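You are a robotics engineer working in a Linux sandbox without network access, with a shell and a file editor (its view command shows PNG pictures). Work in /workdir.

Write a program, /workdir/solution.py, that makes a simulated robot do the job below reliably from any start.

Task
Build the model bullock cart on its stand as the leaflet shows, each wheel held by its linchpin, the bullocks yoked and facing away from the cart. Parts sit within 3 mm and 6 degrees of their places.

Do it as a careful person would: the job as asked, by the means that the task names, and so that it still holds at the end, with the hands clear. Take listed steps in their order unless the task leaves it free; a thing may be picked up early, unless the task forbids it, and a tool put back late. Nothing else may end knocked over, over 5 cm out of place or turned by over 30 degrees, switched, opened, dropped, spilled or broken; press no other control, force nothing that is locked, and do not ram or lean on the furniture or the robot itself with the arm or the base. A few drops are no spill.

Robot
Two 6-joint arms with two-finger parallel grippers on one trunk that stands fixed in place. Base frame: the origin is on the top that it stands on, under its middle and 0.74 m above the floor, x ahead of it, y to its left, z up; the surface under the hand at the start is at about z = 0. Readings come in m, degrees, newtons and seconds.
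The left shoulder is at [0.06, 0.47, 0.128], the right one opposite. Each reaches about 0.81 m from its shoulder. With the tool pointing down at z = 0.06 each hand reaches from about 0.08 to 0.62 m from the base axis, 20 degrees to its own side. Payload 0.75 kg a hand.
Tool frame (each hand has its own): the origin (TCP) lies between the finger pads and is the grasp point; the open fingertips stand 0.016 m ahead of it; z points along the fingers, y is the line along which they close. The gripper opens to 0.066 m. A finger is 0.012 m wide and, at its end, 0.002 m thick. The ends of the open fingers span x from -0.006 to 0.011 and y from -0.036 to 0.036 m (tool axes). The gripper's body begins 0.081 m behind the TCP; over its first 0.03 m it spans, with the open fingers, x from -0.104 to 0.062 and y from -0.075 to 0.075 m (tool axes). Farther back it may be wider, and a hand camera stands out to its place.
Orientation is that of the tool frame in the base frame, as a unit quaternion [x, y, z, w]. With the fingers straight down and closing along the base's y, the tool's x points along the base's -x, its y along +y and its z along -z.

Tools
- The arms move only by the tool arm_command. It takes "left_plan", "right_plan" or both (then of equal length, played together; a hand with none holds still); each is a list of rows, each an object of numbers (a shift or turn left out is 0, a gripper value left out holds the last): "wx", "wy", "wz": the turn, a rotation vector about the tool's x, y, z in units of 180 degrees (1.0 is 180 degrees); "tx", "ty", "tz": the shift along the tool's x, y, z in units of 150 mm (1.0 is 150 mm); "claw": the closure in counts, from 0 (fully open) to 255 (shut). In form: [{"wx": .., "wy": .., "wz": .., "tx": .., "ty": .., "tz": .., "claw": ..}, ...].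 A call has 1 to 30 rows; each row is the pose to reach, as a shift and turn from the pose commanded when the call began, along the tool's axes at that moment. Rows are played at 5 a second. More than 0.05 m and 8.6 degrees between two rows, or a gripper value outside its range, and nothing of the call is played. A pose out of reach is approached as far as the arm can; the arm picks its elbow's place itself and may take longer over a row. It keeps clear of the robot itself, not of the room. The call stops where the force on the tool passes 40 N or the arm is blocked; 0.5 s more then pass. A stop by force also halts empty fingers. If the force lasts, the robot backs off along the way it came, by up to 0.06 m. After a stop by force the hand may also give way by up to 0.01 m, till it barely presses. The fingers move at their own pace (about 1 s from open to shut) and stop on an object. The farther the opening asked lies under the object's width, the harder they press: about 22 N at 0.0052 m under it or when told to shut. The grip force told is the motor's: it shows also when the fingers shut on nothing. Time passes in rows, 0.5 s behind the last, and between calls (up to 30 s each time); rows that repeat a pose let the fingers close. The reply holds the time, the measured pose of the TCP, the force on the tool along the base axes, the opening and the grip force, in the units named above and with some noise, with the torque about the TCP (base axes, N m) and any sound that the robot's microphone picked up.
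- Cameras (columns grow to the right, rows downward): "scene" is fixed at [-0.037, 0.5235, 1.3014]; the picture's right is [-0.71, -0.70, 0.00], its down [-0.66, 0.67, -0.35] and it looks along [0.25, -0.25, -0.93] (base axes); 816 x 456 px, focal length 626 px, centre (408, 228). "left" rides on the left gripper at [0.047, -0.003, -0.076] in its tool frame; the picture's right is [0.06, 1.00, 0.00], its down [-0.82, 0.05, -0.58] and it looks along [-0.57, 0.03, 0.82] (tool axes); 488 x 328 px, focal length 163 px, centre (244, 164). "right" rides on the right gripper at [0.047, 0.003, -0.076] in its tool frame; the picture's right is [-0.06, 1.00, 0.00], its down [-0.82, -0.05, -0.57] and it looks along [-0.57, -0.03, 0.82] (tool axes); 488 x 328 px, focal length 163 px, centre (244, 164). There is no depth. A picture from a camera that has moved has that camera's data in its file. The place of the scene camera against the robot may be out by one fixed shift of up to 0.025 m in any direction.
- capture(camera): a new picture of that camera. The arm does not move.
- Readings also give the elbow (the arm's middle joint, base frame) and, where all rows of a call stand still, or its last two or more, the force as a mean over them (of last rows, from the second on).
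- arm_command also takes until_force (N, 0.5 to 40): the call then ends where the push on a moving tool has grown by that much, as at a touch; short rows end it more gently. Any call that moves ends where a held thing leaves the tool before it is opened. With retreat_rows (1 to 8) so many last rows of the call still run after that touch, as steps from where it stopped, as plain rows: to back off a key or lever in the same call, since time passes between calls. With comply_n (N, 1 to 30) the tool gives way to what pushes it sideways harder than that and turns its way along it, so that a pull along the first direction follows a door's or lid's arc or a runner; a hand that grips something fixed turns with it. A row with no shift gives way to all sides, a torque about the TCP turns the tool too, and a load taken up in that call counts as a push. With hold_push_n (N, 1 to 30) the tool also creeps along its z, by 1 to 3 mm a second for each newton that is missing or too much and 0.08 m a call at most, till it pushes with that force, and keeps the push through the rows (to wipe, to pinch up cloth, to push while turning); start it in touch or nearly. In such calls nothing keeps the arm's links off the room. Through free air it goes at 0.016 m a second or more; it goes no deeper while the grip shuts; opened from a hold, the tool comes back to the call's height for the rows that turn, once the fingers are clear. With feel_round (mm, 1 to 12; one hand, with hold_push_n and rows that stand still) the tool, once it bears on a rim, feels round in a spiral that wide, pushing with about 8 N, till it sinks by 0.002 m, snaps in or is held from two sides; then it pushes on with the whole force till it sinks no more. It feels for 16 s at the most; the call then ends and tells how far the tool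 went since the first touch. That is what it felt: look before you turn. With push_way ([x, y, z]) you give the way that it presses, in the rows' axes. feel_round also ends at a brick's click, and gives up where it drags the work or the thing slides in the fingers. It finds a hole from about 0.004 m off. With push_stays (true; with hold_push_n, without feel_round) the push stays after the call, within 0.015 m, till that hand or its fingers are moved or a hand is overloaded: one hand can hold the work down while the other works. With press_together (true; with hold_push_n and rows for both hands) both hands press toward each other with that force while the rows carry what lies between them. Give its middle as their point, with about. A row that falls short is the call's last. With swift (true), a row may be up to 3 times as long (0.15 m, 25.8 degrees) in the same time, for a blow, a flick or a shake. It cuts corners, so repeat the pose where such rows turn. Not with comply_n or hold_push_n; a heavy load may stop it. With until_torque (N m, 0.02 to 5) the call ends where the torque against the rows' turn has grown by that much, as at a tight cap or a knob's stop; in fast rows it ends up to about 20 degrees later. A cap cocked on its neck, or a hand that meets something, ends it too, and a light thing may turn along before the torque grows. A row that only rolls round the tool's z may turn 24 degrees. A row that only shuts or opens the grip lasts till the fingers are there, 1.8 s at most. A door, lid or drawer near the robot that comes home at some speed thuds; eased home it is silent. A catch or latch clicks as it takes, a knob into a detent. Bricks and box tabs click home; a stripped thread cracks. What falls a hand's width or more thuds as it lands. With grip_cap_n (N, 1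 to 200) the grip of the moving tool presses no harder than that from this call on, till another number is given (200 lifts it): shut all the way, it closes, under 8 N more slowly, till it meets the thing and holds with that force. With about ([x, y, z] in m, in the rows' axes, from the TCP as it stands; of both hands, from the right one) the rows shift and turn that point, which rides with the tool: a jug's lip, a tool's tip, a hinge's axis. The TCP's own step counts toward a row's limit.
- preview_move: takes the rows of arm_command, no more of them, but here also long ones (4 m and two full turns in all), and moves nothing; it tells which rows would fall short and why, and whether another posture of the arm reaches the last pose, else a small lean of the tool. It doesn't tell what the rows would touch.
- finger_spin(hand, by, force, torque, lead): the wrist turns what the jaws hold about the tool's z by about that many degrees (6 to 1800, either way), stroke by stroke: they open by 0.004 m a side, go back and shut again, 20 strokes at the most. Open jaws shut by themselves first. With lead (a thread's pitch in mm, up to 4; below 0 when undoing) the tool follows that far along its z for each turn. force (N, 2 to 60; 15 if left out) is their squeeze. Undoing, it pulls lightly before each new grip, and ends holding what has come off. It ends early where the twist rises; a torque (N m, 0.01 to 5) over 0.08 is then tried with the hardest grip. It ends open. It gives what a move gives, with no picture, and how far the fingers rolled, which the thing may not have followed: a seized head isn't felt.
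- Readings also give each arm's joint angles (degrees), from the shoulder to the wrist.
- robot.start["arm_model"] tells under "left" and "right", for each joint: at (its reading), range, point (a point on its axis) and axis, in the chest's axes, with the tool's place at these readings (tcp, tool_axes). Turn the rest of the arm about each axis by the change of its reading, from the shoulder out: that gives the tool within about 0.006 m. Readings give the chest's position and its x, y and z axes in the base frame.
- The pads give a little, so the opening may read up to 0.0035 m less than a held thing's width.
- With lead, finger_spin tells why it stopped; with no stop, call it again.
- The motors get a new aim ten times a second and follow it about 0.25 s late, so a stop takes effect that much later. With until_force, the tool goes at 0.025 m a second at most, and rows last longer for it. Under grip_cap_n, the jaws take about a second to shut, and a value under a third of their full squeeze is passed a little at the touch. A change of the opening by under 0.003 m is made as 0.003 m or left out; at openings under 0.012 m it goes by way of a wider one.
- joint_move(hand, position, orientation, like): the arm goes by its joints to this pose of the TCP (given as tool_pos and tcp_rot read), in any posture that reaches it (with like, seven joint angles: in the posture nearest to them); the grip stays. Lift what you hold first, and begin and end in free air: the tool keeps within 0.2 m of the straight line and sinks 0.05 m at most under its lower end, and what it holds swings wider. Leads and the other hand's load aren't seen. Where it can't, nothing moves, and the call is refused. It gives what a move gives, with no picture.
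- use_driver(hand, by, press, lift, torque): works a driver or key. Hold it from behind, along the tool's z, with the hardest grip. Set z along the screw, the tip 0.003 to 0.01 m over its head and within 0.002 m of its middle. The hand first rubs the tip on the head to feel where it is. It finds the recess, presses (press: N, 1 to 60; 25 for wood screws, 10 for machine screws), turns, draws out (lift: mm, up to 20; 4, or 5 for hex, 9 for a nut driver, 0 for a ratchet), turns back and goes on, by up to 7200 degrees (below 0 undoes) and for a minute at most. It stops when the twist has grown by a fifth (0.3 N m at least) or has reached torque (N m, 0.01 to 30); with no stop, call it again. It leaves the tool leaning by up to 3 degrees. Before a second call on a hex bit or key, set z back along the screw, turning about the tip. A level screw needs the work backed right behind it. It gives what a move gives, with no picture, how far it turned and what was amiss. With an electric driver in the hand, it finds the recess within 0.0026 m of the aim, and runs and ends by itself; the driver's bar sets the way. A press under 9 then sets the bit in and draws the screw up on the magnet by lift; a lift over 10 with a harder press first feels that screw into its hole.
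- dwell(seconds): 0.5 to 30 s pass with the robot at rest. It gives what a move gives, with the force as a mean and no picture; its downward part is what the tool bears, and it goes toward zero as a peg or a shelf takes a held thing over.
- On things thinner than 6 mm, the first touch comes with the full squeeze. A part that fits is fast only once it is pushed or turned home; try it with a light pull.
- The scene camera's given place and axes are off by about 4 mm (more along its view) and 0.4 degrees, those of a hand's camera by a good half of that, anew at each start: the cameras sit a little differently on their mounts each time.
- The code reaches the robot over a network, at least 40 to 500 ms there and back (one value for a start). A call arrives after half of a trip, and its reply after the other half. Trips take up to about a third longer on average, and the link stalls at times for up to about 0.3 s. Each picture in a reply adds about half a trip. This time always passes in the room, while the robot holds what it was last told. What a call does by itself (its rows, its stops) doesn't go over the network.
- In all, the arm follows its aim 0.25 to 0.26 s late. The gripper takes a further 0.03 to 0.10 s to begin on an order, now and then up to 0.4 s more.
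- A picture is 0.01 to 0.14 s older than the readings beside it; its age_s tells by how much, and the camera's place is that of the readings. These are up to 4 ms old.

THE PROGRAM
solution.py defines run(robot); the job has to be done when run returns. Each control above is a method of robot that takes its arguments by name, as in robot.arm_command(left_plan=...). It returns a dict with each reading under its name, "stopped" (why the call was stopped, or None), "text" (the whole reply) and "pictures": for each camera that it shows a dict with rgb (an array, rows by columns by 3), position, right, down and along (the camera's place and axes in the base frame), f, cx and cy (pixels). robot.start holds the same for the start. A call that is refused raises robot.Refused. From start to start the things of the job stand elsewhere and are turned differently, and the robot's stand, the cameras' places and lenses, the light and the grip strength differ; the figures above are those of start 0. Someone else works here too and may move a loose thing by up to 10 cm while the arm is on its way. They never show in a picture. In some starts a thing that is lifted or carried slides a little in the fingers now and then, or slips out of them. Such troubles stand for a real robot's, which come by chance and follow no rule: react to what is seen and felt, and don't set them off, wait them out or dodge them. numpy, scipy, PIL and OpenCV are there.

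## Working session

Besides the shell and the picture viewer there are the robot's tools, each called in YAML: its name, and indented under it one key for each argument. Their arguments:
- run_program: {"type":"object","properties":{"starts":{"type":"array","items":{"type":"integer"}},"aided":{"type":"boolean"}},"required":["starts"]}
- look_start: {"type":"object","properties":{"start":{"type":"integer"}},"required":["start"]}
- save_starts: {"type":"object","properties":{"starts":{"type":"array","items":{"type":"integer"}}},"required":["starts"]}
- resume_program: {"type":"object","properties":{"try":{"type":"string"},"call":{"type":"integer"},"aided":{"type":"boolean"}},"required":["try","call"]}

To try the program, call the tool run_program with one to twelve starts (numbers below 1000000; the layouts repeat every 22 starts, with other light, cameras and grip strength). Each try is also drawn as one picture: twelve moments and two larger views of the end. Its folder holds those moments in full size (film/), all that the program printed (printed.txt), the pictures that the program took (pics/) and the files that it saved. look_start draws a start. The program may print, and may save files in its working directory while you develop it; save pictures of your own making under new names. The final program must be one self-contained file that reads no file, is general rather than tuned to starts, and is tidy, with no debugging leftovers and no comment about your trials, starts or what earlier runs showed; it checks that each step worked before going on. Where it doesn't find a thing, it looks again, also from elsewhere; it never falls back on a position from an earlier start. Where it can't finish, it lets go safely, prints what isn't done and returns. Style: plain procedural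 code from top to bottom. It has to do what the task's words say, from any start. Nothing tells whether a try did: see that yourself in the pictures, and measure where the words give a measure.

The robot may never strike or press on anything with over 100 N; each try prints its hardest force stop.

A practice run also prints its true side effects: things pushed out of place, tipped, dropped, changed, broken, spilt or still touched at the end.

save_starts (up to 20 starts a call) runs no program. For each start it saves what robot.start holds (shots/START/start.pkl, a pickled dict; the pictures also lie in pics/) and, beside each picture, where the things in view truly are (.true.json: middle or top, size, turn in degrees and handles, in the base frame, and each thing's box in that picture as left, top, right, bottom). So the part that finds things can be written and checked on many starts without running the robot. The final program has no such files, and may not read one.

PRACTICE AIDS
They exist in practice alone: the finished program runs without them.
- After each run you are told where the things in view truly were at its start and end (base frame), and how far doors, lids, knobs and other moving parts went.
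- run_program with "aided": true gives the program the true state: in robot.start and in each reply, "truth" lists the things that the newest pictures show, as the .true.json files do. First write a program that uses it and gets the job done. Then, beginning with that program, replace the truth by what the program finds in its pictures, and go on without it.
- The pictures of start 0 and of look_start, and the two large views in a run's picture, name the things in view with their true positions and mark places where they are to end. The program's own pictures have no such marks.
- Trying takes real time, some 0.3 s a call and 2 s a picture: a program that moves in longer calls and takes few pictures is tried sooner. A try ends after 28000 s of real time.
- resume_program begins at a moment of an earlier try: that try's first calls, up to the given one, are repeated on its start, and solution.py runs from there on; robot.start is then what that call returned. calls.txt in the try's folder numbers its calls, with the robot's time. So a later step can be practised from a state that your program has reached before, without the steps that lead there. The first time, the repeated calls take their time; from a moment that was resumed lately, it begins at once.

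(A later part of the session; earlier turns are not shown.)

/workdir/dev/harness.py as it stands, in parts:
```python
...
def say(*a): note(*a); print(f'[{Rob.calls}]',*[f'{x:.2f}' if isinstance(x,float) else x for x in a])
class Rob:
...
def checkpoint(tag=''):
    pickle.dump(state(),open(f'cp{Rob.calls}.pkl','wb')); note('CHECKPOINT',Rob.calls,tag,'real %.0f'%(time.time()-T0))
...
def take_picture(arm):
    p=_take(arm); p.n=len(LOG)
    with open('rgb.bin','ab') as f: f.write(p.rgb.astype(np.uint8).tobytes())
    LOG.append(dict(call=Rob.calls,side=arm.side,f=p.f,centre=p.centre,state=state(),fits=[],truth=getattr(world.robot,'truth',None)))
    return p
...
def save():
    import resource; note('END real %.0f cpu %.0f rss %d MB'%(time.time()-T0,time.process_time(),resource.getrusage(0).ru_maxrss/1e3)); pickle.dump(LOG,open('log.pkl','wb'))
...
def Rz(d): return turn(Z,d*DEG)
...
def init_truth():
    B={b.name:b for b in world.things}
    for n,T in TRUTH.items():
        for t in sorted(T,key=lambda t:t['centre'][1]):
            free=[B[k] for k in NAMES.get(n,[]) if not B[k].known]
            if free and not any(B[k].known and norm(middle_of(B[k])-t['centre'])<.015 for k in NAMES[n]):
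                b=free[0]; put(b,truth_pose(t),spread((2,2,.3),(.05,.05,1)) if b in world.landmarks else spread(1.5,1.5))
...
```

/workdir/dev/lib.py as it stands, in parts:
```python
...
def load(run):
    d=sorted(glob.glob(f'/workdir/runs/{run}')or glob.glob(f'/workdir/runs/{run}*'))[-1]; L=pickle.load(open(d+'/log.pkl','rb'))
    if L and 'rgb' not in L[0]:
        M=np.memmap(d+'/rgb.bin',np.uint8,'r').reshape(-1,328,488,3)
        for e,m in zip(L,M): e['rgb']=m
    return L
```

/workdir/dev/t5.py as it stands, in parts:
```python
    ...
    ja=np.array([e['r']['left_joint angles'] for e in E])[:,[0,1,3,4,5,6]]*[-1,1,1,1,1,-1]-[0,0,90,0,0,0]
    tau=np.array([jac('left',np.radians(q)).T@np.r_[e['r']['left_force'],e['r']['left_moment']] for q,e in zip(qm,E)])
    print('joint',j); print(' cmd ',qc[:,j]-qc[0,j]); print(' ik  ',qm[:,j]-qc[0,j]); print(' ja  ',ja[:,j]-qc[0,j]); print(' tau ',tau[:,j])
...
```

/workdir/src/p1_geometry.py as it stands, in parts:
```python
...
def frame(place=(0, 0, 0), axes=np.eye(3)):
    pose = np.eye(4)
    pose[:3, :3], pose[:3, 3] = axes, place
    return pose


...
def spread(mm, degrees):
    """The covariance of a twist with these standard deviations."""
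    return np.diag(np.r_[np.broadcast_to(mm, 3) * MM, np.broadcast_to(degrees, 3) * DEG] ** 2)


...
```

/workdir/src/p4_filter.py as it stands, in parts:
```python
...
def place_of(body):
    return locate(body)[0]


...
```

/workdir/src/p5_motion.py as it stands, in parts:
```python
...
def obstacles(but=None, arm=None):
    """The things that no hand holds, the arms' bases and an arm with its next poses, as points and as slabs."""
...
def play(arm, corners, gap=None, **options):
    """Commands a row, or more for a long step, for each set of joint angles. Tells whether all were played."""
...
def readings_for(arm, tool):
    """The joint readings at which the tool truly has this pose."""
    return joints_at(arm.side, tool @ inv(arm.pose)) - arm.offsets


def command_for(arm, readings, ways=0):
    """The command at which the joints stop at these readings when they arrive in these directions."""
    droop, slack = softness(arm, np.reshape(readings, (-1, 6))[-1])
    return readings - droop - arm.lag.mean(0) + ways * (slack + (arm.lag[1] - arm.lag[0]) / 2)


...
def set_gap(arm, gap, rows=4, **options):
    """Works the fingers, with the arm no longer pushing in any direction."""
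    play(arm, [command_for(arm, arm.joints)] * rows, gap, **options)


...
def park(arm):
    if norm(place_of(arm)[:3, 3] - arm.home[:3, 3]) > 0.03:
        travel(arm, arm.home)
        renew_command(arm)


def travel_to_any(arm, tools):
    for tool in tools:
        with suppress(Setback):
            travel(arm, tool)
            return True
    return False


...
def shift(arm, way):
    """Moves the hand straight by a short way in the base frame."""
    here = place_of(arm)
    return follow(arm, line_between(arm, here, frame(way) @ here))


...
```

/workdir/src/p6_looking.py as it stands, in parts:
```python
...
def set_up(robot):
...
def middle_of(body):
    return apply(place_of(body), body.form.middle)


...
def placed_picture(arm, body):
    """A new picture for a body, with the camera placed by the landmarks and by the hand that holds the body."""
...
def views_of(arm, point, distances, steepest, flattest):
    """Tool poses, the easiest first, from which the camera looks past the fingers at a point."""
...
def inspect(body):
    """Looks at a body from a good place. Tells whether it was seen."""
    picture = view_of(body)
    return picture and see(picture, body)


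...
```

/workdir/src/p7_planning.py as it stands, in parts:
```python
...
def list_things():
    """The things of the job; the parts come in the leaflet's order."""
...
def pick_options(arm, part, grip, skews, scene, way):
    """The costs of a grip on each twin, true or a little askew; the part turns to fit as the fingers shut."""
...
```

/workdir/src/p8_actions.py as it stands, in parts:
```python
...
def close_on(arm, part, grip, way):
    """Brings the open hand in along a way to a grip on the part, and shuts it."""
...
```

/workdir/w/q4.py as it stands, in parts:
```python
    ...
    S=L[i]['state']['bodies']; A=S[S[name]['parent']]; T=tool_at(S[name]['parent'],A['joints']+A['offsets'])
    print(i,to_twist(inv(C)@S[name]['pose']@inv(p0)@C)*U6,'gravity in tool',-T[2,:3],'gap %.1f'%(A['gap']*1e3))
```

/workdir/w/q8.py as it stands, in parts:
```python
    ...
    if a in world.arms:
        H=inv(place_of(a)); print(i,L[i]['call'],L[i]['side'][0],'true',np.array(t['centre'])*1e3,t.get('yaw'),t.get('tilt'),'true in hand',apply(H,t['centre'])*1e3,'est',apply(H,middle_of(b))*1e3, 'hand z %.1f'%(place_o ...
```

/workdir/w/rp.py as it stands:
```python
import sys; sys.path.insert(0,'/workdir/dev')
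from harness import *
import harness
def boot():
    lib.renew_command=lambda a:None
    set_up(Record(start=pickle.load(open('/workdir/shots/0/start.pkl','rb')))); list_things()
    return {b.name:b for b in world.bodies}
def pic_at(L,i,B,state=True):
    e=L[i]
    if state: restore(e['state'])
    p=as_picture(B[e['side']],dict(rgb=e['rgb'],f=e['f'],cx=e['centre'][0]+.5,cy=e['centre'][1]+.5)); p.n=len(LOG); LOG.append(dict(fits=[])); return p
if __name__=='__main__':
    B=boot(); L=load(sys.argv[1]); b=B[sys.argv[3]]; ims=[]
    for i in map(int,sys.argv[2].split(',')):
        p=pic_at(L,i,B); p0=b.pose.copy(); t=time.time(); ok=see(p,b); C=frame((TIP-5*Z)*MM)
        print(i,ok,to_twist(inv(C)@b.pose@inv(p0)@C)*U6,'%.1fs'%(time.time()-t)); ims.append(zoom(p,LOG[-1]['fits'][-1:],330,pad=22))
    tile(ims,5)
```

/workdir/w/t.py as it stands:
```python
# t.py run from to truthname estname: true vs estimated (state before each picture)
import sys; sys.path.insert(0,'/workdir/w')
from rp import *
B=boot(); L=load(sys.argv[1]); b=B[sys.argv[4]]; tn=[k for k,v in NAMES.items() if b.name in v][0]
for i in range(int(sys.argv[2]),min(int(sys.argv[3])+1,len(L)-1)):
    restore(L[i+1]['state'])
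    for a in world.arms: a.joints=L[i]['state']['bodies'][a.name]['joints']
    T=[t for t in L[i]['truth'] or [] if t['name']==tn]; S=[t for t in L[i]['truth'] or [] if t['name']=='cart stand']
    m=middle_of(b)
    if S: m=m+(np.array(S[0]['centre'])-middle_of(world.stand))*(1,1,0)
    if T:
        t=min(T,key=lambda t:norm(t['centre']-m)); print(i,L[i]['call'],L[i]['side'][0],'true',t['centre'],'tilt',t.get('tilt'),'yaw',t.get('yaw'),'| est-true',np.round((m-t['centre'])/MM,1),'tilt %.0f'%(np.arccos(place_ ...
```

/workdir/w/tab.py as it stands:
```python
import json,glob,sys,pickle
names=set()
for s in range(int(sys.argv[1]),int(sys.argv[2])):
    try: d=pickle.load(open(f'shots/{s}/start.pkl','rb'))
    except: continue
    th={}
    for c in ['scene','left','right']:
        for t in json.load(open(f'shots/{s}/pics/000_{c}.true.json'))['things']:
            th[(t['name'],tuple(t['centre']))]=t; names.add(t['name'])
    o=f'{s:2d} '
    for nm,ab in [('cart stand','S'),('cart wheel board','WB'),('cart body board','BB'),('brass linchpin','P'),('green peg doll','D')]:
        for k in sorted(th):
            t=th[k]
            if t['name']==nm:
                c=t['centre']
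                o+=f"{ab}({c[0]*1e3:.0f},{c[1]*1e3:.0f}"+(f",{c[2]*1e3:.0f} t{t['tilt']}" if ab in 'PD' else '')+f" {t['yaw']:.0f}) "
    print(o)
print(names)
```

View /workdir/w/a.png

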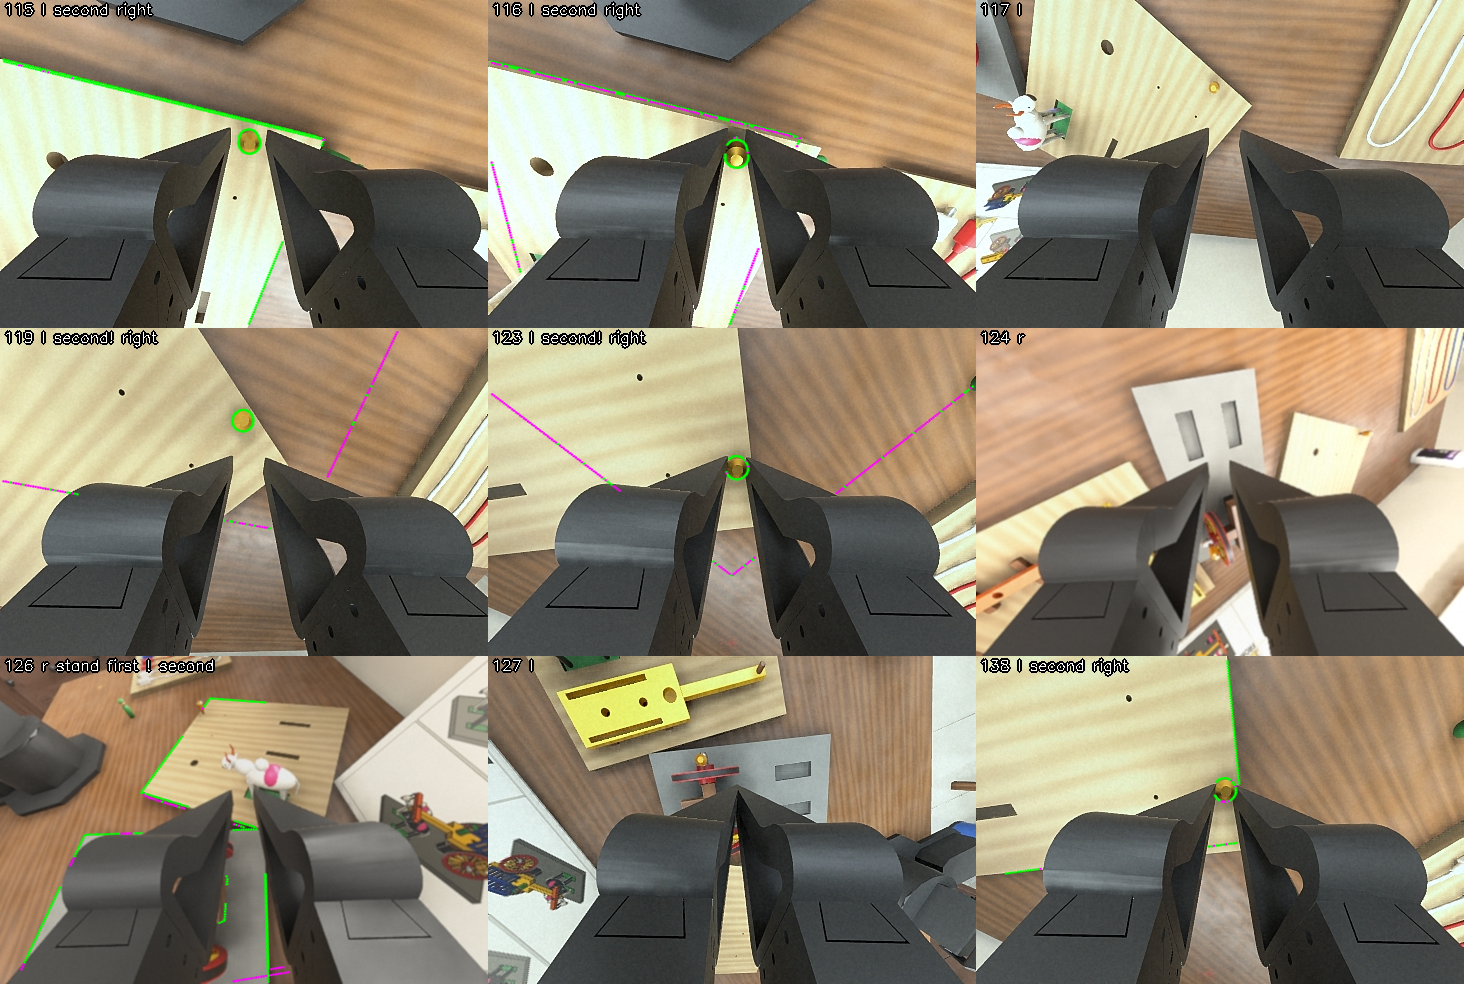

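```bash
cd /workdir; export OMP_NUM_THREADS=1; python3 w/t.py 027_start1 110 123 "right linchpin"; python3 w/t.py 027_start1 134 139 "right linchpin"; python3 w/tab.py 0 22 | cut -c1-260
```

```text
110 289 l true [0.215, 0.528, 0.022] tilt 1 yaw -164.0 | est-true [ 0.7 -0.1  0.9] tilt 0
111 292 l true [0.215, 0.528, 0.022] tilt 1 yaw -164.0 | est-true [ 0.7 -0.1  0.9] tilt 0
112 295 l true [0.215, 0.528, 0.022] tilt 1 yaw -164.0 | est-true [0.8 0.2 0.7] tilt 0
113 299 l true [0.215, 0.528, 0.022] tilt 1 yaw -164.0 | est-true [0.6 0.4 0.4] tilt 1
114 301 l true [0.215, 0.528, 0.022] tilt 1 yaw -164.0 | est-true [0.7 0.5 0.5] tilt 1
115 305 l true [0.215, 0.528, 0.022] tilt 1 yaw -164.0 | est-true [1.2 0.5 0.8] tilt 0
116 308 l true [0.215, 0.53, 0.057] tilt 8 yaw -164.0 | est-true [198.6 -32.9 -22. ] tilt 1
117 315 l true [0.403, 0.494, 0.02] tilt 2 yaw 160.0 | est-true [ -7.4 -22.9  15. ] tilt 1
118 317 l true [0.403, 0.494, 0.02] tilt 2 yaw 160.0 | est-true [-17.5 -26.5   0.3] tilt 0
119 319 l true [0.403, 0.494, 0.02] tilt 2 yaw 160.0 | est-true [-17.4 -26.4  -0. ] tilt 1
120 322 l true [0.403, 0.494, 0.02] tilt 2 yaw 160.0 | est-true [-17.4 -26.5  -0. ] tilt 1
121 324 l true [0.403, 0.494, 0.02] tilt 2 yaw 160.0 | est-true [-17.4 -26.4   0. ] tilt 1
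122 328 l true [0.403, 0.494, 0.02] tilt 2 yaw 160.0 | est-true [-16.9 -27.    0.9] tilt 1
123 331 l true [0.399, 0.496, 0.039] tilt 2 yaw 160.0 | est-true [-17.3 -27.3   4.9] tilt 4
134 368 l true [0.394, 0.493, 0.02] tilt 1 yaw 161.0 | est-true [ 1.4 -0.1 -0. ] tilt 1
135 371 l true [0.394, 0.493, 0.02] tilt 1 yaw 161.0 | est-true [ 1.5 -0.3  0. ] tilt 0
136 373 l true [0.394, 0.493, 0.02] tilt 1 yaw 161.0 | est-true [ 1.4 -0.4 -0.1] tilt 0
137 377 l true [0.394, 0.493, 0.02] tilt 1 yaw 161.0 | est-true [ 2.  -0.9 -0.2] tilt 1
138 380 l true [0.337, 0.089, 0.068] tilt 8 yaw -4.0 | est-true [-37.4  -8.3 122.8] tilt 1
139 385 l true [0.337, 0.089, 0.068] tilt 8 yaw -4.0 | est-true [-37.4  -8.3 122.8] tilt 1
 0 S(328,199 -86) WB(345,450 -90) BB(347,-40 -91) P(191,578,6 t90 168) P(265,470,23 t0 -90) 
 1 S(306,190 -95) WB(345,450 -90) BB(329,-57 -94) P(194,403,6 t90 -180) P(215,528,23 t1 -164) D(219,594,21 t0 -124) 
 2 S(316,207 -85) BB(340,-72 -89) P(195,461,6 t90 5) P(209,560,20 t90 -42) D(233,616,21 t0 3) 
 3 S(325,208 -83) WB(345,450 -90) BB(304,-68 -89) D(398,641,21 t0 108) 
 4 S(344,190 -95) BB(338,-63 -88) P(191,495,6 t90 173) P(292,599,6 t90 34) D(194,544,21 t0 98) 
 5 S(335,168 -88) WB(345,400 -90) BB(287,-108 -79) P(174,415,6 t90 142) P(247,537,6 t90 -101) D(390,543,21 t0 131) 
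 6 S(322,146 -90) BB(324,-115 -88) P(195,435,6 t90 -10) P(215,569,6 t90 -89) D(266,593,21 t0 29) 
 7 S(315,193 -89) WB(345,450 -90) BB(336,-62 -86) P(190,601,6 t90 -143) P(265,470,23 t0 -90) D(295,631,21 t0 -43) 
 8 S(313,203 -95) WB(339,447 -89) BB(326,-52 -84) P(258,465,23 t0 -89) P(310,524,20 t2 -15) D(382,611,21 t0 -102) 
 9 S(313,190 -94) BB(306,-61 -93) P(185,470,6 t90 -142) D(265,400,25 t0 -90) 
10 S(305,194 84) WB(345,450 -90) BB(352,-67 -90) P(173,568,6 t90 2) P(192,439,6 t90 0) D(265,400,25 t0 -90) 
11 S(327,206 -84) BB(342,-74 -87) P(191,428,6 t90 -141) P(194,584,6 t90 -178) D(265,400,25 t0 -90) 
12 S(324,93 -84) BB(297,-162 -89) P(144,342,6 t90 -82) P(187,400,6 t90 -125) D(272,542,21 t0 153) 
13 S(306,157 -94) WB(345,400 -90) BB(346,-102 -90) P(186,348,6 t90 -1) P(194,487,6 t90 -171) D(299,586,21 t0 -120) 
14 S(327,197 -91) WB(334,445 -89) BB(332,-43 -88) P(217,465,20 t0 97) P(236,608,6 t90 -137) D(254,395,25 t0 -89) 
15 S(355,108 -92) BB(307,-165 -90) P(184,348,6 t90 -37) P(271,428,23 t0 -90) D(369,519,21 t0 110) 
16 S(316,101 -94) WB(345,350 -90) BB(343,-160 -94) P(176,335,6 t90 -57) P(265,430,23 t0 -90) D(265,300,25 t0 -90) 
17 S(333,206 -90) WB(309,444 -94) BB(332,-35 -93) P(206,532,20 t0 -178) P(245,397,20 t90 134) D(363,650,21 t0 -80) 
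18 S(342,200 -80) WB(345,450 -90) BB(326,-70 -93) P(204,505,20 t90 90) P(219,604,6 t90 -91) D(265,400,25 t0 -90) 
19 S(335,202 -85) BB(319,-65 -82) P(186,409,6 t90 177) P(235,595,6 t90 81) D(194,527,21 t0 45) 
20 S(319,184 -90) BB(310,-76 -90) P(183,457,6 t90 -155) P(191,606,6 t90 -143) D(265,400,25 t0 -90) 
21 S(306,183 -90) BB(309,-74 -92) P(193,476,6 t90 -12) P(221,520,20 t0 51) D(251,627,21 t0 -111) 
{'yellow plug', 'cart side rail', 'black toy bullock', 'green peg doll', 'cart leaflet', 'yellow lead', 'cart yoke', 'green cloth', 'white toy bullock', 'cart wheel board', 'cart stand', 'brass linchpin', 'cart wheel', 'cart body board', 'cart bed'}
```

```bash
cd /workdir; export OMP_NUM_THREADS=1; cat w/tab.py; python3 w/tab.py 22 40 | cut -c1-200 | grep -E '^(23|30|36|39)'; python3 - <<'E'
import json,glob
for s in (1,8,14,17,21):
    for f in sorted(glob.glob(f'/workdir/shots/{s}/pics/*.true.json')):
        T=json.load(open(f)); T=T if isinstance(T,list) else T.get('things',T)
        for t in T:
            if 'linchpin' in t['name'] or 'wheel board' in t['name']: print(s,f[-22:],t)
        break
E
```

```text
import json,glob,sys,pickle
names=set()
for s in range(int(sys.argv[1]),int(sys.argv[2])):
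    try: d=pickle.load(open(f'shots/{s}/start.pkl','rb'))
    except: continue
    th={}
    for c in ['scene','left','right']:
        for t in json.load(open(f'shots/{s}/pics/000_{c}.true.json'))['things']:
            th[(t['name'],tuple(t['centre']))]=t; names.add(t['name'])
    o=f'{s:2d} '
    for nm,ab in [('cart stand','S'),('cart wheel board','WB'),('cart body board','BB'),('brass linchpin','P'),('green peg doll','D')]:
        for k in sorted(th):
            t=th[k]
            if t['name']==nm:
                c=t['centre']
                o+=f"{ab}({c[0]*1e3:.0f},{c[1]*1e3:.0f}"+(f",{c[2]*1e3:.0f} t{t['tilt']}" if ab in 'PD' else '')+f" {t['yaw']:.0f}) "
    print(o)
print(names)
23 S(306,190 -95) WB(345,450 -90) BB(329,-58 -94) P(194,403,6 t90 -180) P(215,528,23 t1 -164) D(219,593,21 t0 -124) 
30 S(313,203 -95) BB(326,-52 -84) P(258,465,23 t0 -89) P(310,524,20 t2 -15) D(382,611,21 t0 -102) 
36 S(327,197 -91) WB(334,445 -89) BB(332,-43 -88) P(217,465,20 t0 97) D(254,395,25 t0 -89) 
39 S(333,206 -90) WB(309,444 -94) BB(332,-35 -93) P(206,532,20 t0 -178) P(245,397,20 t90 134) D(363,650,21 t0 -80) 
1 ics/000_left.true.json {'name': 'brass linchpin', 'centre': [0.215, 0.528, 0.023], 'size': [0.012, 0.012, 0.037], 'yaw': -164.0, 'tilt': 1, 'foot_top_z': [0.004, 0.041]}
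1 ics/000_left.true.json {'name': 'brass linchpin', 'centre': [0.194, 0.403, 0.006], 'size': [0.012, 0.012, 0.037], 'yaw': -180.0, 'tilt': 90, 'foot_top_z': [0.0, 0.012]}
1 ics/000_left.true.json {'name': 'cart wheel board', 'centre': [0.345, 0.45, 0.007], 'size': [0.26, 0.28, 0.014], 'yaw': -90.0, 'tilt': 0, 'foot_top_z': [0.0, 0.014], 'box': [298, 0, 488, 162]}
8 ics/000_left.true.json {'name': 'brass linchpin', 'centre': [0.31, 0.524, 0.02], 'size': [0.012, 0.012, 0.037], 'yaw': -15.0, 'tilt': 2, 'foot_top_z': [0.001, 0.038], 'box': [434, 81, 452, 90]}
8 ics/000_left.true.json {'name': 'brass linchpin', 'centre': [0.258, 0.465, 0.023], 'size': [0.012, 0.012, 0.037], 'yaw': -89.0, 'tilt': 0, 'foot_top_z': [0.004, 0.041], 'box': [426, 42, 446, 52]}
8 ics/000_left.true.json {'name': 'cart wheel board', 'centre': [0.339, 0.447, 0.007], 'size': [0.26, 0.28, 0.014], 'yaw': -89.0, 'tilt': 0, 'foot_top_z': [0.0, 0.014], 'box': [297, 0, 488, 156]}
14 ics/000_left.true.json {'name': 'brass linchpin', 'centre': [0.236, 0.608, 0.006], 'size': [0.012, 0.012, 0.037], 'yaw': -137.0, 'tilt': 90, 'foot_top_z': [0.0, 0.012], 'box': [456, 54, 483, 71]}
14 ics/000_left.true.json {'name': 'brass linchpin', 'centre': [0.217, 0.465, 0.02], 'size': [0.012, 0.012, 0.037], 'yaw': 97.0, 'tilt': 0, 'foot_top_z': [0.001, 0.038], 'box': [403, 38, 420, 48]}
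14 ics/000_left.true.json {'name': 'cart wheel board', 'centre': [0.334, 0.445, 0.007], 'size': [0.26, 0.28, 0.014], 'yaw': -89.0, 'tilt': 0, 'foot_top_z': [0.0, 0.014], 'box': [287, 19, 476, 165]}
17 ics/000_left.true.json {'name': 'brass linchpin', 'centre': [0.206, 0.532, 0.02], 'size': [0.012, 0.012, 0.037], 'yaw': -178.0, 'tilt': 0, 'foot_top_z': [0.001, 0.038]}
17 ics/000_left.true.json {'name': 'brass linchpin', 'centre': [0.245, 0.397, 0.02], 'size': [0.012, 0.012, 0.037], 'yaw': 134.0, 'tilt': 90, 'foot_top_z': [0.013, 0.027], 'box': [364, 1, 378, 29]}
17 ics/000_left.true.json {'name': 'cart wheel board', 'centre': [0.309, 0.444, 0.007], 'size': [0.26, 0.28, 0.014], 'yaw': -94.0, 'tilt': 0, 'foot_top_z': [0.0, 0.014], 'box': [280, 0, 488, 150]}
21 ics/000_left.true.json {'name': 'brass linchpin', 'centre': [0.221, 0.52, 0.02], 'size': [0.012, 0.012, 0.037], 'yaw': 51.0, 'tilt': 0, 'foot_top_z': [0.001, 0.038]}
21 ics/000_left.true.json {'name': 'brass linchpin', 'centre': [0.193, 0.476, 0.006], 'size': [0.012, 0.012, 0.037], 'yaw': -12.0, 'tilt': 90, 'foot_top_z': [0.0, 0.012]}
```

```bash
cd /workdir; ls w/*.py | tr '\n' ' '; cat w/rp.py; ls runs | tr '\n' ' '
```

```text
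w/b1.py w/bench.py w/col.py w/col2.py w/d1.py w/d2.py w/e1.py w/e2.py w/e3.py w/e4.py w/e5.py w/f1.py w/fin.py w/grid.py w/kb.py w/l.py w/mkbench.py w/mont.py w/mv.py w/p1.py w/pt.py w/pt2.py w/q1.py w/q2.py w/q3.py w/q4.py w/q5.py w/q6.py w/q7.py w/q8.py w/rp.py w/sub.py w/t.py w/tab.py w/tri.py w/v.py w/wide.py w/z.py w/z1.py w/z2.py import sys; sys.path.insert(0,'/workdir/dev')
from harness import *
import harness
def boot():
    lib.renew_command=lambda a:None
    set_up(Record(start=pickle.load(open('/workdir/shots/0/start.pkl','rb')))); list_things()
    return {b.name:b for b in world.bodies}
def pic_at(L,i,B,state=True):
    e=L[i]
    if state: restore(e['state'])
    p=as_picture(B[e['side']],dict(rgb=e['rgb'],f=e['f'],cx=e['centre'][0]+.5,cy=e['centre'][1]+.5)); p.n=len(LOG); LOG.append(dict(fits=[])); return p
if __name__=='__main__':
    B=boot(); L=load(sys.argv[1]); b=B[sys.argv[3]]; ims=[]
    for i in map(int,sys.argv[2].split(',')):
        p=pic_at(L,i,B); p0=b.pose.copy(); t=time.time(); ok=see(p,b); C=frame((TIP-5*Z)*MM)
        print(i,ok,to_twist(inv(C)@b.pose@inv(p0)@C)*U6,'%.1fs'%(time.time()-t)); ims.append(zoom(p,LOG[-1]['fits'][-1:],330,pad=22))
    tile(ims,5)
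003_start10 004_start0 005_start0 005_start12 006_start0 007_start0 007_start5 008_start0 009_start0 010_start0 011_start0 012_start0 013_start0 014_start0 015_start0 015_start1 016_start0 016_start1 017_start0 018_start0 018_start1 018_start2 019_start10 019_start12 019_start15 019_start3 019_start4 019_start5 019_start6 019_start7 020_start4 021_start0 021_start10 021_start4 022_start0 022_start4 023_start0 024_start0 025_start0 026_start0 027_start1 027_start10 027_start12 027_start2 
```

```bash
cd /workdir
cat >> dev/harness.py <<'E'
def quick(robot,sides=('left',)):
    """calibrate from the truth with a few pictures"""
    set_up(Rob(robot)); list_things(); init_truth(); world.floor=.09
    for a,pts in zip(world.arms,([(.38,.2),(.38,.42),(.25,.55),(.25,.35)],[(.4,-.02),(.36,-.17),(.22,-.08),(.3,.12)])):
        if a.side not in sides: continue
        for gap in (.02,.066): set_gap(a,gap); see(take_picture(a),a,0)
        park(a.other)
        for p in pts:
            V,c=views_of(a,np.r_[p,.02],(.24,.29),0,35); travel_to_any(a,V[:5]); placed_picture(a,None if 0 else a.camera); init_truth()
    world.floor=0
    return {b.name:b for b in world.bodies}
def tr(*names):
    return ' | '.join(f"{t['name'][-8:]} {np.round(np.array(t['centre'])*1e3)} t{t.get('tilt')} y{t.get('yaw')}" for t in world.robot.truth if any(n in t['name'] for n in names))
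E
cat > solution.py <<'E'
import sys; sys.path.insert(0,'/workdir/dev')
from harness import *
def main(robot):
    B=quick(robot); a=world.arms[0]
    pins=[p for p in world.parts if p.form is PIN and p.known and place_of(p)[2,2]>.9]
    pin=max(pins,key=lambda p:middle_of(p)[1]); inspect(pin); inspect(pin)
    say('pin',middle_of(pin)/MM)
    P=place_of(pin); put(pin,frame(P[:3,3]),spread(.5,.3)); inspect(pin)
    way=Z*28*MM; G=pin.kind.grips
    opts=[o for g in G[:2] for o in pick_options(a,pin,g,0,obstacles(),way)]
    if not opts: opts=[o for g in G[2:4] for o in pick_options(a,pin,g,0,obstacles(),way)]
    cost,grip=min(opts,key=lambda o:o[0]); say('grip',cost,(place_of(pin)@grip.tool)[:3,2])
    close_on(a,pin,grip,way); checkpoint('closed')
    def rep(tag):
        take_picture(a); r=world.robot.last
        say(tag,'hand z %.1f'%(place_of(a)[2,3]/MM),'gap %.1f'%(a.gap/MM),'F',r['left_force'],tr('linchpin','wheel board'))
    rep('closed')
    for k in range(2): shift(a,Z*3*MM); rep('lift')
    world.robot.dwell(seconds=10); rep('dwell')
    here=place_of(a); c=middle_of(pin)
    def tw(d): return frame(c)@Rz(d)@frame(-c)@here
    for k in range(4):
        path=[command_for(a,readings_for(a,tw(d))) for d in np.r_[[np.r_[0:45:7.5,45:-45:-7.5,-45:0:7.5]]*2].ravel()]
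        play(a,path+[command_for(a,readings_for(a,here))]); rep('twist')
    set_gap(a,.02); rep('open')
def run(robot):
  try: main(robot)
  finally: save()
E
```

```text
(no output)
```

run_program:
  starts: [1,8,14,17,21]
  aided: true

```text
start 1: the program ran to its end; ended at 109 s after 55 calls; force stops 0; side effects: none; picture: runs/028_start1/film.png
truly, at the start (base frame, m): cart stand middle [0.306, 0.19, 0.04], turned -95.0 degrees; cart wheel middle [0.405, 0.525, 0.044], turned 0.0 degrees; brass linchpin middle [0.215, 0.528, 0.023], turned -164.0 degrees; cart side rail middle [0.396, -0.107, 0.026], turned -94.0 degrees; cart wheel middle [0.405, 0.45, 0.044], turned 0.0 degrees; brass linchpin middle [0.194, 0.403, 0.006], turned -180.0 degrees; cart side rail middle [0.392, -0.162, 0.026], turned -94.0 degrees; white toy bullock middle [0.394, 0.37, 0.047], turned -90.0 degrees; black toy bullock middle [0.399, -0.047, 0.047], turned -94.0 degrees; cart bed middle [0.339, 0.022, 0.035], turned -94.0 degrees; cart yoke middle [0.246, -0.102, 0.027], turned -94.0 degrees; green peg doll middle [0.219, 0.594, 0.021], turned -124.0 degrees; cart body board middle [0.329, -0.057, 0.011], turned -94.0 degrees; green cloth middle [0.388, -0.278, 0.024], its own corners [[0.388, -0.267, 0.001], [0.304, -0.326, 0.002], [0.439, -0.246, 0.033], [0.515, -0.295, 0.001]], 17% lying open; cart leaflet middle [0.603, 0.222, 0.133], turned -92.0 degrees; cart wheel board middle [0.345, 0.45, 0.007], turned -90.0 degrees
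truly, at the end (base frame, m): cart stand middle [0.306, 0.19, 0.04], turned -95.0 degrees; cart wheel middle [0.386, 0.521, 0.044], turned -179.0 degrees; brass linchpin middle [0.197, 0.524, 0.02], turned -164.0 degrees; cart side rail middle [0.396, -0.107, 0.026], turned -94.0 degrees; cart wheel middle [0.388, 0.447, 0.044], turned -2.0 degrees; brass linchpin middle [0.159, 0.404, 0.006], turned 175.0 degrees; cart side rail middle [0.392, -0.162, 0.026], turned -94.0 degrees; white toy bullock middle [0.376, 0.367, 0.047], turned -90.0 degrees; black toy bullock middle [0.399, -0.047, 0.047], turned -94.0 degrees; cart bed middle [0.339, 0.022, 0.035], turned -94.0 degrees; cart yoke middle [0.246, -0.102, 0.027], turned -94.0 degrees; green peg doll middle [0.219, 0.594, 0.021], turned -124.0 degrees; cart wheel board middle [0.328, 0.446, 0.007], turned -90.0 degrees; yellow plug middle [0.259, -0.434, 0.02], turned -90.0 degrees; yellow plug middle [0.259, -0.392, 0.02], turned -90.0 degrees; green plug middle [0.259, -0.476, 0.02], turned -90.0 degrees
[20] pin [214.45 526.96  22.53]
[22] grip 0.64 [-0.  0. -1.]
[34] closed hand z 42.3 gap 11.7 F [5.5, 2.2, -0.1] linchpin [211. 528.  21.] t1 y-164.0 | linchpin [192. 403.   6.] t90 y-180.0 | el board [340. 449.   7.] t0 y-91.0
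[36] lift hand z 44.1 gap 11.3 F [1.2, -3.5, -4.3] linchpin [204. 527.  20.] t0 y-165.0 | linchpin [185. 403.   6.] t90 y180.0 | el board [333. 446.   7.] t0 y-91.0
[39] lift hand z 45.2 gap 0.0 F [0.0, 0.6, -1.0] linchpin [197. 524.  20.] t1 y-164.0 | linchpin [159. 404.   6.] t90 y175.0 | el board [328. 446.   7.] t0 y-90.0
[41] dwell hand z 45.2 gap 0.0 F [-0.3, 0.6, 0.3] linchpin [197. 524.  20.] t1 y-164.0 | linchpin [159. 404.   6.] t90 y175.0 | el board [328. 446.   7.] t0 y-90.0
[44] twist hand z 45.1 gap 0.0 F [0.1, 0.1, -2.7] linchpin [197. 524.  20.] t1 y-164.0 | linchpin [159. 404.   6.] t90 y175.0 | el board [328. 446.   7.] t0 y-90.0
[47] twist hand z 44.6 gap 0.0 F [0.0, -1.0, -2.8] linchpin [197. 524.  20.] t1 y-164.0 | linchpin [159. 404.   6.] t90 y175.0 | el board [328. 446.   7.] t0 y-90.0
[50] twist hand z 44.6 gap 0.0 F [-3.4, 0.1, -1.1] linchpin [197. 524.  20.] t1 y-164.0 | linchpin [159. 404.   6.] t90 y175.0 | el board [328. 446.   7.] t0 y-90.0
[53] twist hand z 44.8 gap 0.0 F [2.0, 0.0, -1.0] linchpin [197. 524.  20.] t1 y-164.0 | linchpin [159. 404.   6.] t90 y175.0 | el board [328. 446.   7.] t0 y-90.0
[55] open hand z 44.7 gap 20.0 F [-0.2, 0.2, 3.2] linchpin [197. 524.  20.] t1 y-164.0 | linchpin [159. 404.   6.] t90 y175.0 | el board [328. 446.   7.] t0 y-90.0

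start 8: the program ran to its end; ended at 114 s after 53 calls; force stops 0; side effects: none; picture: runs/028_start8/film.png
truly, at the start (base frame, m): cart stand middle [0.313, 0.203, 0.04], turned -95.0 degrees; cart wheel middle [0.397, 0.523, 0.044], turned 1.0 degrees; brass linchpin middle [0.31, 0.524, 0.02], turned -15.0 degrees; cart side rail middle [0.4, -0.089, 0.026], turned -84.0 degrees; cart wheel middle [0.399, 0.448, 0.044], turned 1.0 degrees; brass linchpin middle [0.258, 0.465, 0.023], turned -89.0 degrees; cart side rail middle [0.406, -0.144, 0.026], turned -84.0 degrees; white toy bullock middle [0.39, 0.368, 0.047], turned -89.0 degrees; black toy bullock middle [0.393, -0.03, 0.047], turned -84.0 degrees; cart bed middle [0.322, 0.028, 0.035], turned -84.0 degrees; cart yoke middle [0.252, -0.11, 0.027], turned -84.0 degrees; green peg doll middle [0.382, 0.611, 0.021], turned -102.0 degrees; cart body board middle [0.326, -0.052, 0.011], turned -84.0 degrees; green cloth middle [0.388, -0.278, 0.024], its own corners [[0.388, -0.267, 0.001], [0.304, -0.326, 0.002], [0.439, -0.246, 0.033], [0.515, -0.295, 0.001]], 17% lying open; cart leaflet middle [0.603, 0.141, 0.133], turned -90.0 degrees; cart wheel board middle [0.339, 0.447, 0.007], turned -89.0 degrees
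truly, at the end (base frame, m): cart stand middle [0.313, 0.203, 0.04], turned -95.0 degrees; cart wheel middle [0.408, 0.508, 0.044], turned -6.0 degrees; brass linchpin middle [0.323, 0.521, 0.02], turned -23.0 degrees; cart side rail middle [0.4, -0.089, 0.026], turned -84.0 degrees; cart wheel middle [0.4, 0.433, 0.044], turned -6.0 degrees; brass linchpin middle [0.263, 0.469, 0.023], turned -97.0 degrees; cart side rail middle [0.406, -0.144, 0.026], turned -84.0 degrees; white toy bullock middle [0.38, 0.356, 0.047], turned -96.0 degrees; black toy bullock middle [0.393, -0.03, 0.047], turned -84.0 degrees; cart bed middle [0.322, 0.028, 0.035], turned -84.0 degrees; cart yoke middle [0.252, -0.11, 0.027], turned -84.0 degrees; cart wheel board middle [0.34, 0.44, 0.007], turned -96.0 degrees; yellow plug middle [0.259, -0.434, 0.02], turned -90.0 degrees; yellow plug middle [0.259, -0.392, 0.02], turned -90.0 degrees; green plug middle [0.259, -0.476, 0.02], turned -90.0 degrees; white plug middle [0.259, 0.704, 0.02], turned -90.0 degrees
[20] pin [322.4  522.15  18.16]
[22] grip 0.60 [ 0. -0. -1.]
[33] closed hand z 38.2 gap 10.8 F [1.1, 1.3, -0.8] linchpin [310. 524.  20.] t0 y-15.0 | linchpin [258. 465.  23.] t0 y-89.0 | el board [338. 446.   7.] t0 y-89.0
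[35] lift hand z 39.6 gap 11.0 F [-1.8, 1.0, -5.1] linchpin [310. 523.  20.] t0 y-16.0 | linchpin [257. 465.  23.] t0 y-90.0 | el board [337. 445.   7.] t0 y-90.0
[37] lift hand z 41.4 gap 11.0 F [0.8, 1.7, -11.3] linchpin [310. 522.  20.] t1 y-17.0 | linchpin [256. 464.  23.] t0 y-91.0 | el board [336. 443.   7.] t0 y-91.0
[39] dwell hand z 41.4 gap 11.0 F [1.6, 0.5, -4.4] linchpin [262. 468.  23.] t0 y-97.0 | el board [340. 440.   7.] t0 y-96.0
[42] twist hand z 44.7 gap 0.0 F [-0.6, -0.4, -0.5] linchpin [262. 468.  23.] t0 y-97.0 | el board [340. 440.   7.] t0 y-96.0
[45] twist hand z 41.2 gap 0.0 F [-3.7, -1.3, 0.2] linchpin [263. 469.  23.] t0 y-97.0 | el board [340. 440.   7.] t0 y-96.0
[48] twist hand z 40.9 gap 0.0 F [-0.8, -0.7, -2.1] linchpin [263. 469.  23.] t0 y-97.0 | el board [340. 440.   7.] t0 y-96.0
[51] twist hand z 41.2 gap 0.0 F [-2.4, -1.1, 1.3] linchpin [263. 469.  23.] t0 y-97.0 | el board [340. 440.   7.] t0 y-96.0
[53] open hand z 41.3 gap 19.9 F [-2.0, -0.3, 0.6] linchpin [323. 521.  20.] t1 y-23.0 | linchpin [263. 469.  23.] t0 y-97.0 | el board [340. 440.   7.] t0 y-96.0

start 14: the program ran to its end; ended at 100 s after 51 calls; force stops 0; side effects: none; picture: runs/028_start14/film.png
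truly, at the start (base frame, m): cart stand middle [0.327, 0.197, 0.04], turned -91.0 degrees; cart wheel middle [0.393, 0.521, 0.044], turned 1.0 degrees; brass linchpin middle [0.236, 0.608, 0.006], turned -137.0 degrees; cart side rail middle [0.403, -0.085, 0.026], turned -88.0 degrees; cart wheel middle [0.394, 0.446, 0.044], turned 1.0 degrees; brass linchpin middle [0.217, 0.465, 0.02], turned 97.0 degrees; cart side rail middle [0.406, -0.14, 0.026], turned -88.0 degrees; white toy bullock middle [0.384, 0.366, 0.047], turned -89.0 degrees; black toy bullock middle [0.401, -0.025, 0.047], turned -88.0 degrees; cart bed middle [0.333, 0.037, 0.035], turned -88.0 degrees; cart yoke middle [0.254, -0.096, 0.027], turned -88.0 degrees; green peg doll middle [0.254, 0.395, 0.025], turned -89.0 degrees; cart body board middle [0.332, -0.043, 0.011], turned -88.0 degrees; green cloth middle [0.388, -0.278, 0.024], its own corners [[0.388, -0.267, 0.001], [0.304, -0.326, 0.002], [0.439, -0.246, 0.033], [0.515, -0.295, 0.001]], 17% lying open; cart leaflet middle [0.61, 0.19, 0.133], turned -90.0 degrees; cart wheel board middle [0.334, 0.445, 0.007], turned -89.0 degrees
truly, at the end (base frame, m): cart stand middle [0.327, 0.197, 0.04], turned -91.0 degrees; cart wheel middle [0.383, 0.513, 0.044], turned 174.0 degrees; brass linchpin middle [0.236, 0.608, 0.006], turned -137.0 degrees; cart side rail middle [0.403, -0.085, 0.026], turned -88.0 degrees; cart wheel middle [0.378, 0.439, 0.044], turned -4.0 degrees; brass linchpin middle [0.205, 0.475, 0.02], turned 91.0 degrees; cart side rail middle [0.406, -0.14, 0.026], turned -88.0 degrees; white toy bullock middle [0.36, 0.361, 0.047], turned -95.0 degrees; black toy bullock middle [0.401, -0.025, 0.047],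 turned -88.0 degrees; cart bed middle [0.333, 0.037, 0.035], turned -88.0 degrees; cart yoke middle [0.254, -0.096, 0.027], turned -88.0 degrees; green peg doll middle [0.234, 0.402, 0.025], turned -106.0 degrees; cart wheel board middle [0.318, 0.444, 0.007], turned -95.0 degrees; yellow plug middle [0.259, -0.434, 0.02], turned -90.0 degrees; yellow plug middle [0.259, -0.392, 0.02], turned -90.0 degrees; green plug middle [0.259, -0.476, 0.02], turned -90.0 degrees
[20] pin [216.31 464.42  19.55]
[22] grip 0.65 [-0.  0. -1.]
[31] closed hand z 39.2 gap 11.2 F [1.3, 3.9, -0.7] linchpin [236. 608.   6.] t90 y-137.0 | linchpin [217. 465.  20.] t1 y97.0 | el board [333. 445.   7.] t0 y-89.0
[33] lift hand z 41.6 gap 11.2 F [0.5, -1.4, -12.1] linchpin [236. 608.   6.] t90 y-137.0 | linchpin [215. 466.  20.] t0 y96.0 | el board [331. 445.   7.] t0 y-90.0
[35] lift hand z 44.0 gap 10.9 F [1.8, 0.6, -11.2] linchpin [236. 608.   6.] t90 y-137.0 | linchpin [214. 467.  20.] t0 y96.0 | el board [329. 445.   7.] t0 y-90.0
[37] dwell hand z 44.0 gap 10.9 F [0.9, 0.5, -5.6] linchpin [236. 608.   6.] t90 y-137.0 | linchpin [214. 467.  20.] t1 y93.0 | el board [328. 439.   7.] t0 y-93.0
[40] twist hand z 45.2 gap 0.0 F [0.2, -0.5, -2.9] linchpin [236. 608.   6.] t90 y-137.0 | linchpin [209. 476.  20.] t1 y90.0 | el board [322. 443.   7.] t0 y-96.0
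[43] twist hand z 44.3 gap 0.0 F [2.9, -0.9, -2.0] linchpin [236. 608.   6.] t90 y-137.0 | linchpin [206. 476.  20.] t0 y91.0 | el board [319. 443.   7.] t0 y-95.0
[46] twist hand z 45.0 gap 0.0 F [-1.5, -1.1, 0.5] linchpin [236. 608.   6.] t90 y-137.0 | linchpin [205. 476.  20.] t1 y91.0 | el board [318. 444.   7.] t0 y-95.0
[49] twist hand z 44.3 gap 0.0 F [-3.1, -1.0, 0.3] linchpin [236. 608.   6.] t90 y-137.0 | linchpin [205. 475.  20.] t0 y91.0 | el board [318. 444.   7.] t0 y-95.0
[51] open hand z 44.1 gap 20.1 F [2.8, -1.2, -4.5] linchpin [236. 608.   6.] t90 y-137.0 | linchpin [205. 475.  20.] t0 y91.0 | el board [318. 444.   7.] t0 y-95.0

start 17: the program ran to its end; ended at 112 s after 51 calls; force stops 0; side effects: none; picture: runs/028_start17/film.png
truly, at the start (base frame, m): cart stand middle [0.333, 0.206, 0.04], turned -90.0 degrees; cart wheel middle [0.374, 0.514, 0.044], turned -3.0 degrees; brass linchpin middle [0.206, 0.532, 0.02], turned -178.0 degrees; cart side rail middle [0.4, -0.084, 0.026], turned -93.0 degrees; cart wheel middle [0.369, 0.44, 0.044], turned -3.0 degrees; brass linchpin middle [0.245, 0.397, 0.02], turned 134.0 degrees; cart side rail middle [0.396, -0.139, 0.026], turned -93.0 degrees; white toy bullock middle [0.354, 0.36, 0.047], turned -93.0 degrees; black toy bullock middle [0.402, -0.024, 0.047], turned -93.0 degrees; cart bed middle [0.341, 0.045, 0.035], turned -93.0 degrees; cart yoke middle [0.25, -0.08, 0.027], turned -93.0 degrees; green peg doll middle [0.363, 0.65, 0.021], turned -80.0 degrees; cart body board middle [0.332, -0.035, 0.011], turned -93.0 degrees; green cloth middle [0.388, -0.278, 0.024], its own corners [[0.387, -0.268, 0.001], [0.304, -0.326, 0.002], [0.439, -0.246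, 0.033], [0.515, -0.295, 0.001]], 17% lying open; cart leaflet middle [0.603, 0.252, 0.133], turned -89.0 degrees; cart wheel board middle [0.309, 0.444, 0.007], turned -94.0 degrees
truly, at the end (base frame, m): cart stand middle [0.333, 0.206, 0.04], turned -90.0 degrees; cart wheel middle [0.374, 0.503, 0.044], turned 173.0 degrees; brass linchpin middle [0.207, 0.531, 0.02], turned -171.0 degrees; cart side rail middle [0.4, -0.084, 0.026], turned -93.0 degrees; cart wheel middle [0.364, 0.429, 0.044], turned -6.0 degrees; brass linchpin middle [0.235, 0.447, 0.02], turned -102.0 degrees; cart side rail middle [0.396, -0.139, 0.026], turned -93.0 degrees; white toy bullock middle [0.342, 0.352, 0.047], turned -97.0 degrees; black toy bullock middle [0.402, -0.024, 0.047], turned -93.0 degrees; cart bed middle [0.341, 0.045, 0.035], turned -93.0 degrees; cart yoke middle [0.25, -0.08, 0.027], turned -93.0 degrees; cart wheel board middle [0.304, 0.437, 0.007], turned -97.0 degrees; yellow plug middle [0.259, -0.434, 0.02], turned -90.0 degrees; yellow plug middle [0.259, -0.392, 0.02], turned -90.0 degrees; green plug middle [0.259, -0.476, 0.02], turned -90.0 degrees; green plug middle [0.259, -0.518, 0.02], turned -90.0 degrees
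[20] pin [205.09 530.58  19.34]
[22] grip 0.65 [ 0. -0. -1.]
[31] closed hand z 38.9 gap 11.2 F [-0.5, 2.3, -0.1] linchpin [206. 531.  20.] t1 y-178.0 | linchpin [245. 398.  20.] t90 y130.0 | el board [309. 443.   7.] t0 y-94.0
[33] lift hand z 41.2 gap 11.7 F [1.6, 0.5, -10.4] linchpin [205. 531.  20.] t0 y-178.0 | linchpin [241. 396.  20.] t90 y124.0 | el board [307. 442.   7.] t0 y-94.0
[35] lift hand z 43.4 gap 11.7 F [0.4, 1.6, -9.0] linchpin [204. 531.  20.] t1 y-178.0 | linchpin [239. 401.  20.] t90 y-67.0 | el board [305. 441.   7.] t0 y-95.0
[37] dwell hand z 43.4 gap 11.7 F [4.7, 1.8, -4.8] linchpin [208. 533.  20.] t3 y180.0 | linchpin [235. 440.  20.] t90 y-103.0 | el board [304. 438.   7.] t0 y-97.0
[40] twist hand z 43.2 gap 11.2 F [2.4, 0.3, -5.2] linchpin [207. 531.  20.] t0 y-170.0 | linchpin [236. 437.  20.] t90 y78.0 | el board [304. 437.   7.] t0 y-97.0
[43] twist hand z 43.4 gap 11.7 F [-3.7, -1.1, -3.4] linchpin [208. 531.  20.] t1 y-171.0 | linchpin [235. 441.  20.] t90 y76.0 | el board [304. 437.   7.] t0 y-97.0
[46] twist hand z 43.1 gap 11.2 F [0.3, -0.9, -4.5] linchpin [207. 531.  20.] t1 y-170.0 | linchpin [235. 445.  20.] t90 y-102.0 | el board [304. 437.   7.] t0 y-97.0
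[49] twist hand z 42.9 gap 11.7 F [-0.7, -1.9, -4.3] linchpin [207. 531.  20.] t0 y-171.0 | linchpin [234. 447.  20.] t90 y-103.0 | el board [304. 437.   7.] t0 y-97.0
[51] open hand z 43.3 gap 19.8 F [-0.8, 0.2, 0.1] linchpin [207. 531.  20.] t1 y-171.0 | linchpin [235. 447.  20.] t90 y-102.0 | el board [304. 437.   7.] t0 y-97.0

start 21: the program ran to its end; ended at 105 s after 53 calls; force stops 0; side effects: cart pin is still touched; picture: runs/028_start21/film.png
truly, at the start (base frame, m): cart stand middle [0.306, 0.183, 0.04], turned -90.0 degrees; cart wheel middle [0.405, 0.525, 0.044], turned 0.0 degrees; brass linchpin middle [0.221, 0.52, 0.02], turned 51.0 degrees; cart side rail middle [0.377, -0.121, 0.026], turned -92.0 degrees; cart wheel middle [0.405, 0.45, 0.044], turned 0.0 degrees; brass linchpin middle [0.193, 0.476, 0.006], turned -12.0 degrees; cart side rail middle [0.374, -0.176, 0.026], turned -92.0 degrees; white toy bullock middle [0.394, 0.37, 0.047], turned -90.0 degrees; black toy bullock middle [0.378, -0.062, 0.047], turned -92.0 degrees; cart bed middle [0.316, 0.006, 0.035], turned -92.0 degrees; cart yoke middle [0.227, -0.12, 0.027], turned -92.0 degrees; green peg doll middle [0.251, 0.627, 0.021], turned -111.0 degrees; cart body board middle [0.309, -0.074, 0.011], turned -92.0 degrees; green cloth middle [0.388, -0.278, 0.024], its own corners [[0.388, -0.267, 0.001], [0.304, -0.326, 0.002], [0.439, -0.246, 0.033], [0.515, -0.295, 0.001]], 17% lying open; cart leaflet middle [0.605, 0.209, 0.133], turned -90.0 degrees; yellow plug middle [0.259, -0.392, 0.02], turned -90.0 degrees
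truly, at the end (base frame, m): cart stand middle [0.306, 0.183, 0.04], turned -90.0 degrees; cart wheel middle [0.388, 0.517, 0.044], turned 179.0 degrees; brass linchpin middle [0.204, 0.516, 0.02], turned 50.0 degrees; cart side rail middle [0.377, -0.121, 0.026], turned -92.0 degrees; cart wheel middle [0.387, 0.441, 0.044], turned -1.0 degrees; brass linchpin middle [0.17, 0.48, 0.006], turned 171.0 degrees; cart side rail middle [0.374, -0.176, 0.026], turned -92.0 degrees; white toy bullock middle [0.374, 0.362, 0.047], turned -91.0 degrees; black toy bullock middle [0.378, -0.062, 0.047], turned -92.0 degrees; cart bed middle [0.316, 0.006, 0.035], turned -92.0 degrees; cart yoke middle [0.227, -0.12, 0.027], turned -92.0 degrees; green peg doll middle [0.251, 0.627, 0.021], turned -111.0 degrees; cart wheel board middle [0.327, 0.443, 0.007], turned -91.0 degrees; yellow plug middle [0.259, -0.434, 0.02], turned -90.0 degrees; yellow plug middle [0.259, -0.392, 0.02], turned -90.0 degrees; white plug middle [0.259, 0.704, 0.02], turned -90.0 degrees
[20] pin [225.28 517.67  19.48]
[22] grip 0.63 [-0. -0. -1.]
[33] closed hand z 39.5 gap 11.3 F [2.7, 1.1, -0.4] linchpin [220. 520.  20.] t1 y51.0 | linchpin [193. 476.   6.] t90 y-12.0 | el board [344. 450.   7.] t0 y-90.0
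[35] lift hand z 41.4 gap 11.5 F [1.6, 0.4, -6.0] linchpin [218. 519.  20.] t0 y51.0 | linchpin [193. 476.   6.] t90 y-12.0 | el board [342. 448.   7.] t0 y-90.0
[37] lift hand z 43.0 gap 10.7 F [2.9, -0.2, -9.9] linchpin [216. 519.  20.] t0 y51.0 | linchpin [193. 476.   6.] t90 y-12.0 | el board [340. 448.   7.] t0 y-90.0
[39] dwell hand z 43.0 gap 10.7 F [2.3, 0.3, -4.1] linchpin [207. 517.  20.] t0 y49.0 | linchpin [171. 480.   6.] t90 y170.0 | el board [329. 443.   7.] t0 y-92.0
[42] twist hand z 45.6 gap 0.0 F [-2.1, -0.8, 0.8] linchpin [207. 517.  20.] t0 y49.0 | linchpin [171. 480.   6.] t90 y170.0 | el board [329. 443.   7.] t0 y-92.0
[45] twist hand z 43.1 gap 0.0 F [-0.9, -1.1, -0.5] linchpin [204. 516.  20.] t1 y50.0 | linchpin [170. 480.   6.] t90 y170.0 | el board [327. 443.   7.] t0 y-91.0
[48] twist hand z 43.4 gap 0.0 F [-1.4, -1.1, 0.2] linchpin [204. 516.  20.] t1 y50.0 | linchpin [170. 480.   6.] t90 y171.0 | el board [327. 443.   7.] t0 y-91.0
[51] twist hand z 42.6 gap 0.0 F [-4.5, -2.0, -0.4] linchpin [204. 516.  20.] t1 y50.0 | linchpin [170. 480.   6.] t90 y171.0 | el board [327. 443.   7.] t0 y-91.0
[53] open hand z 42.7 gap 19.9 F [-4.8, -0.3, 0.7] linchpin [204. 516.  20.] t1 y50.0 | linchpin [170. 480.   6.] t90 y171.0 | el board [327. 443.   7.] t0 y-91.0
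```

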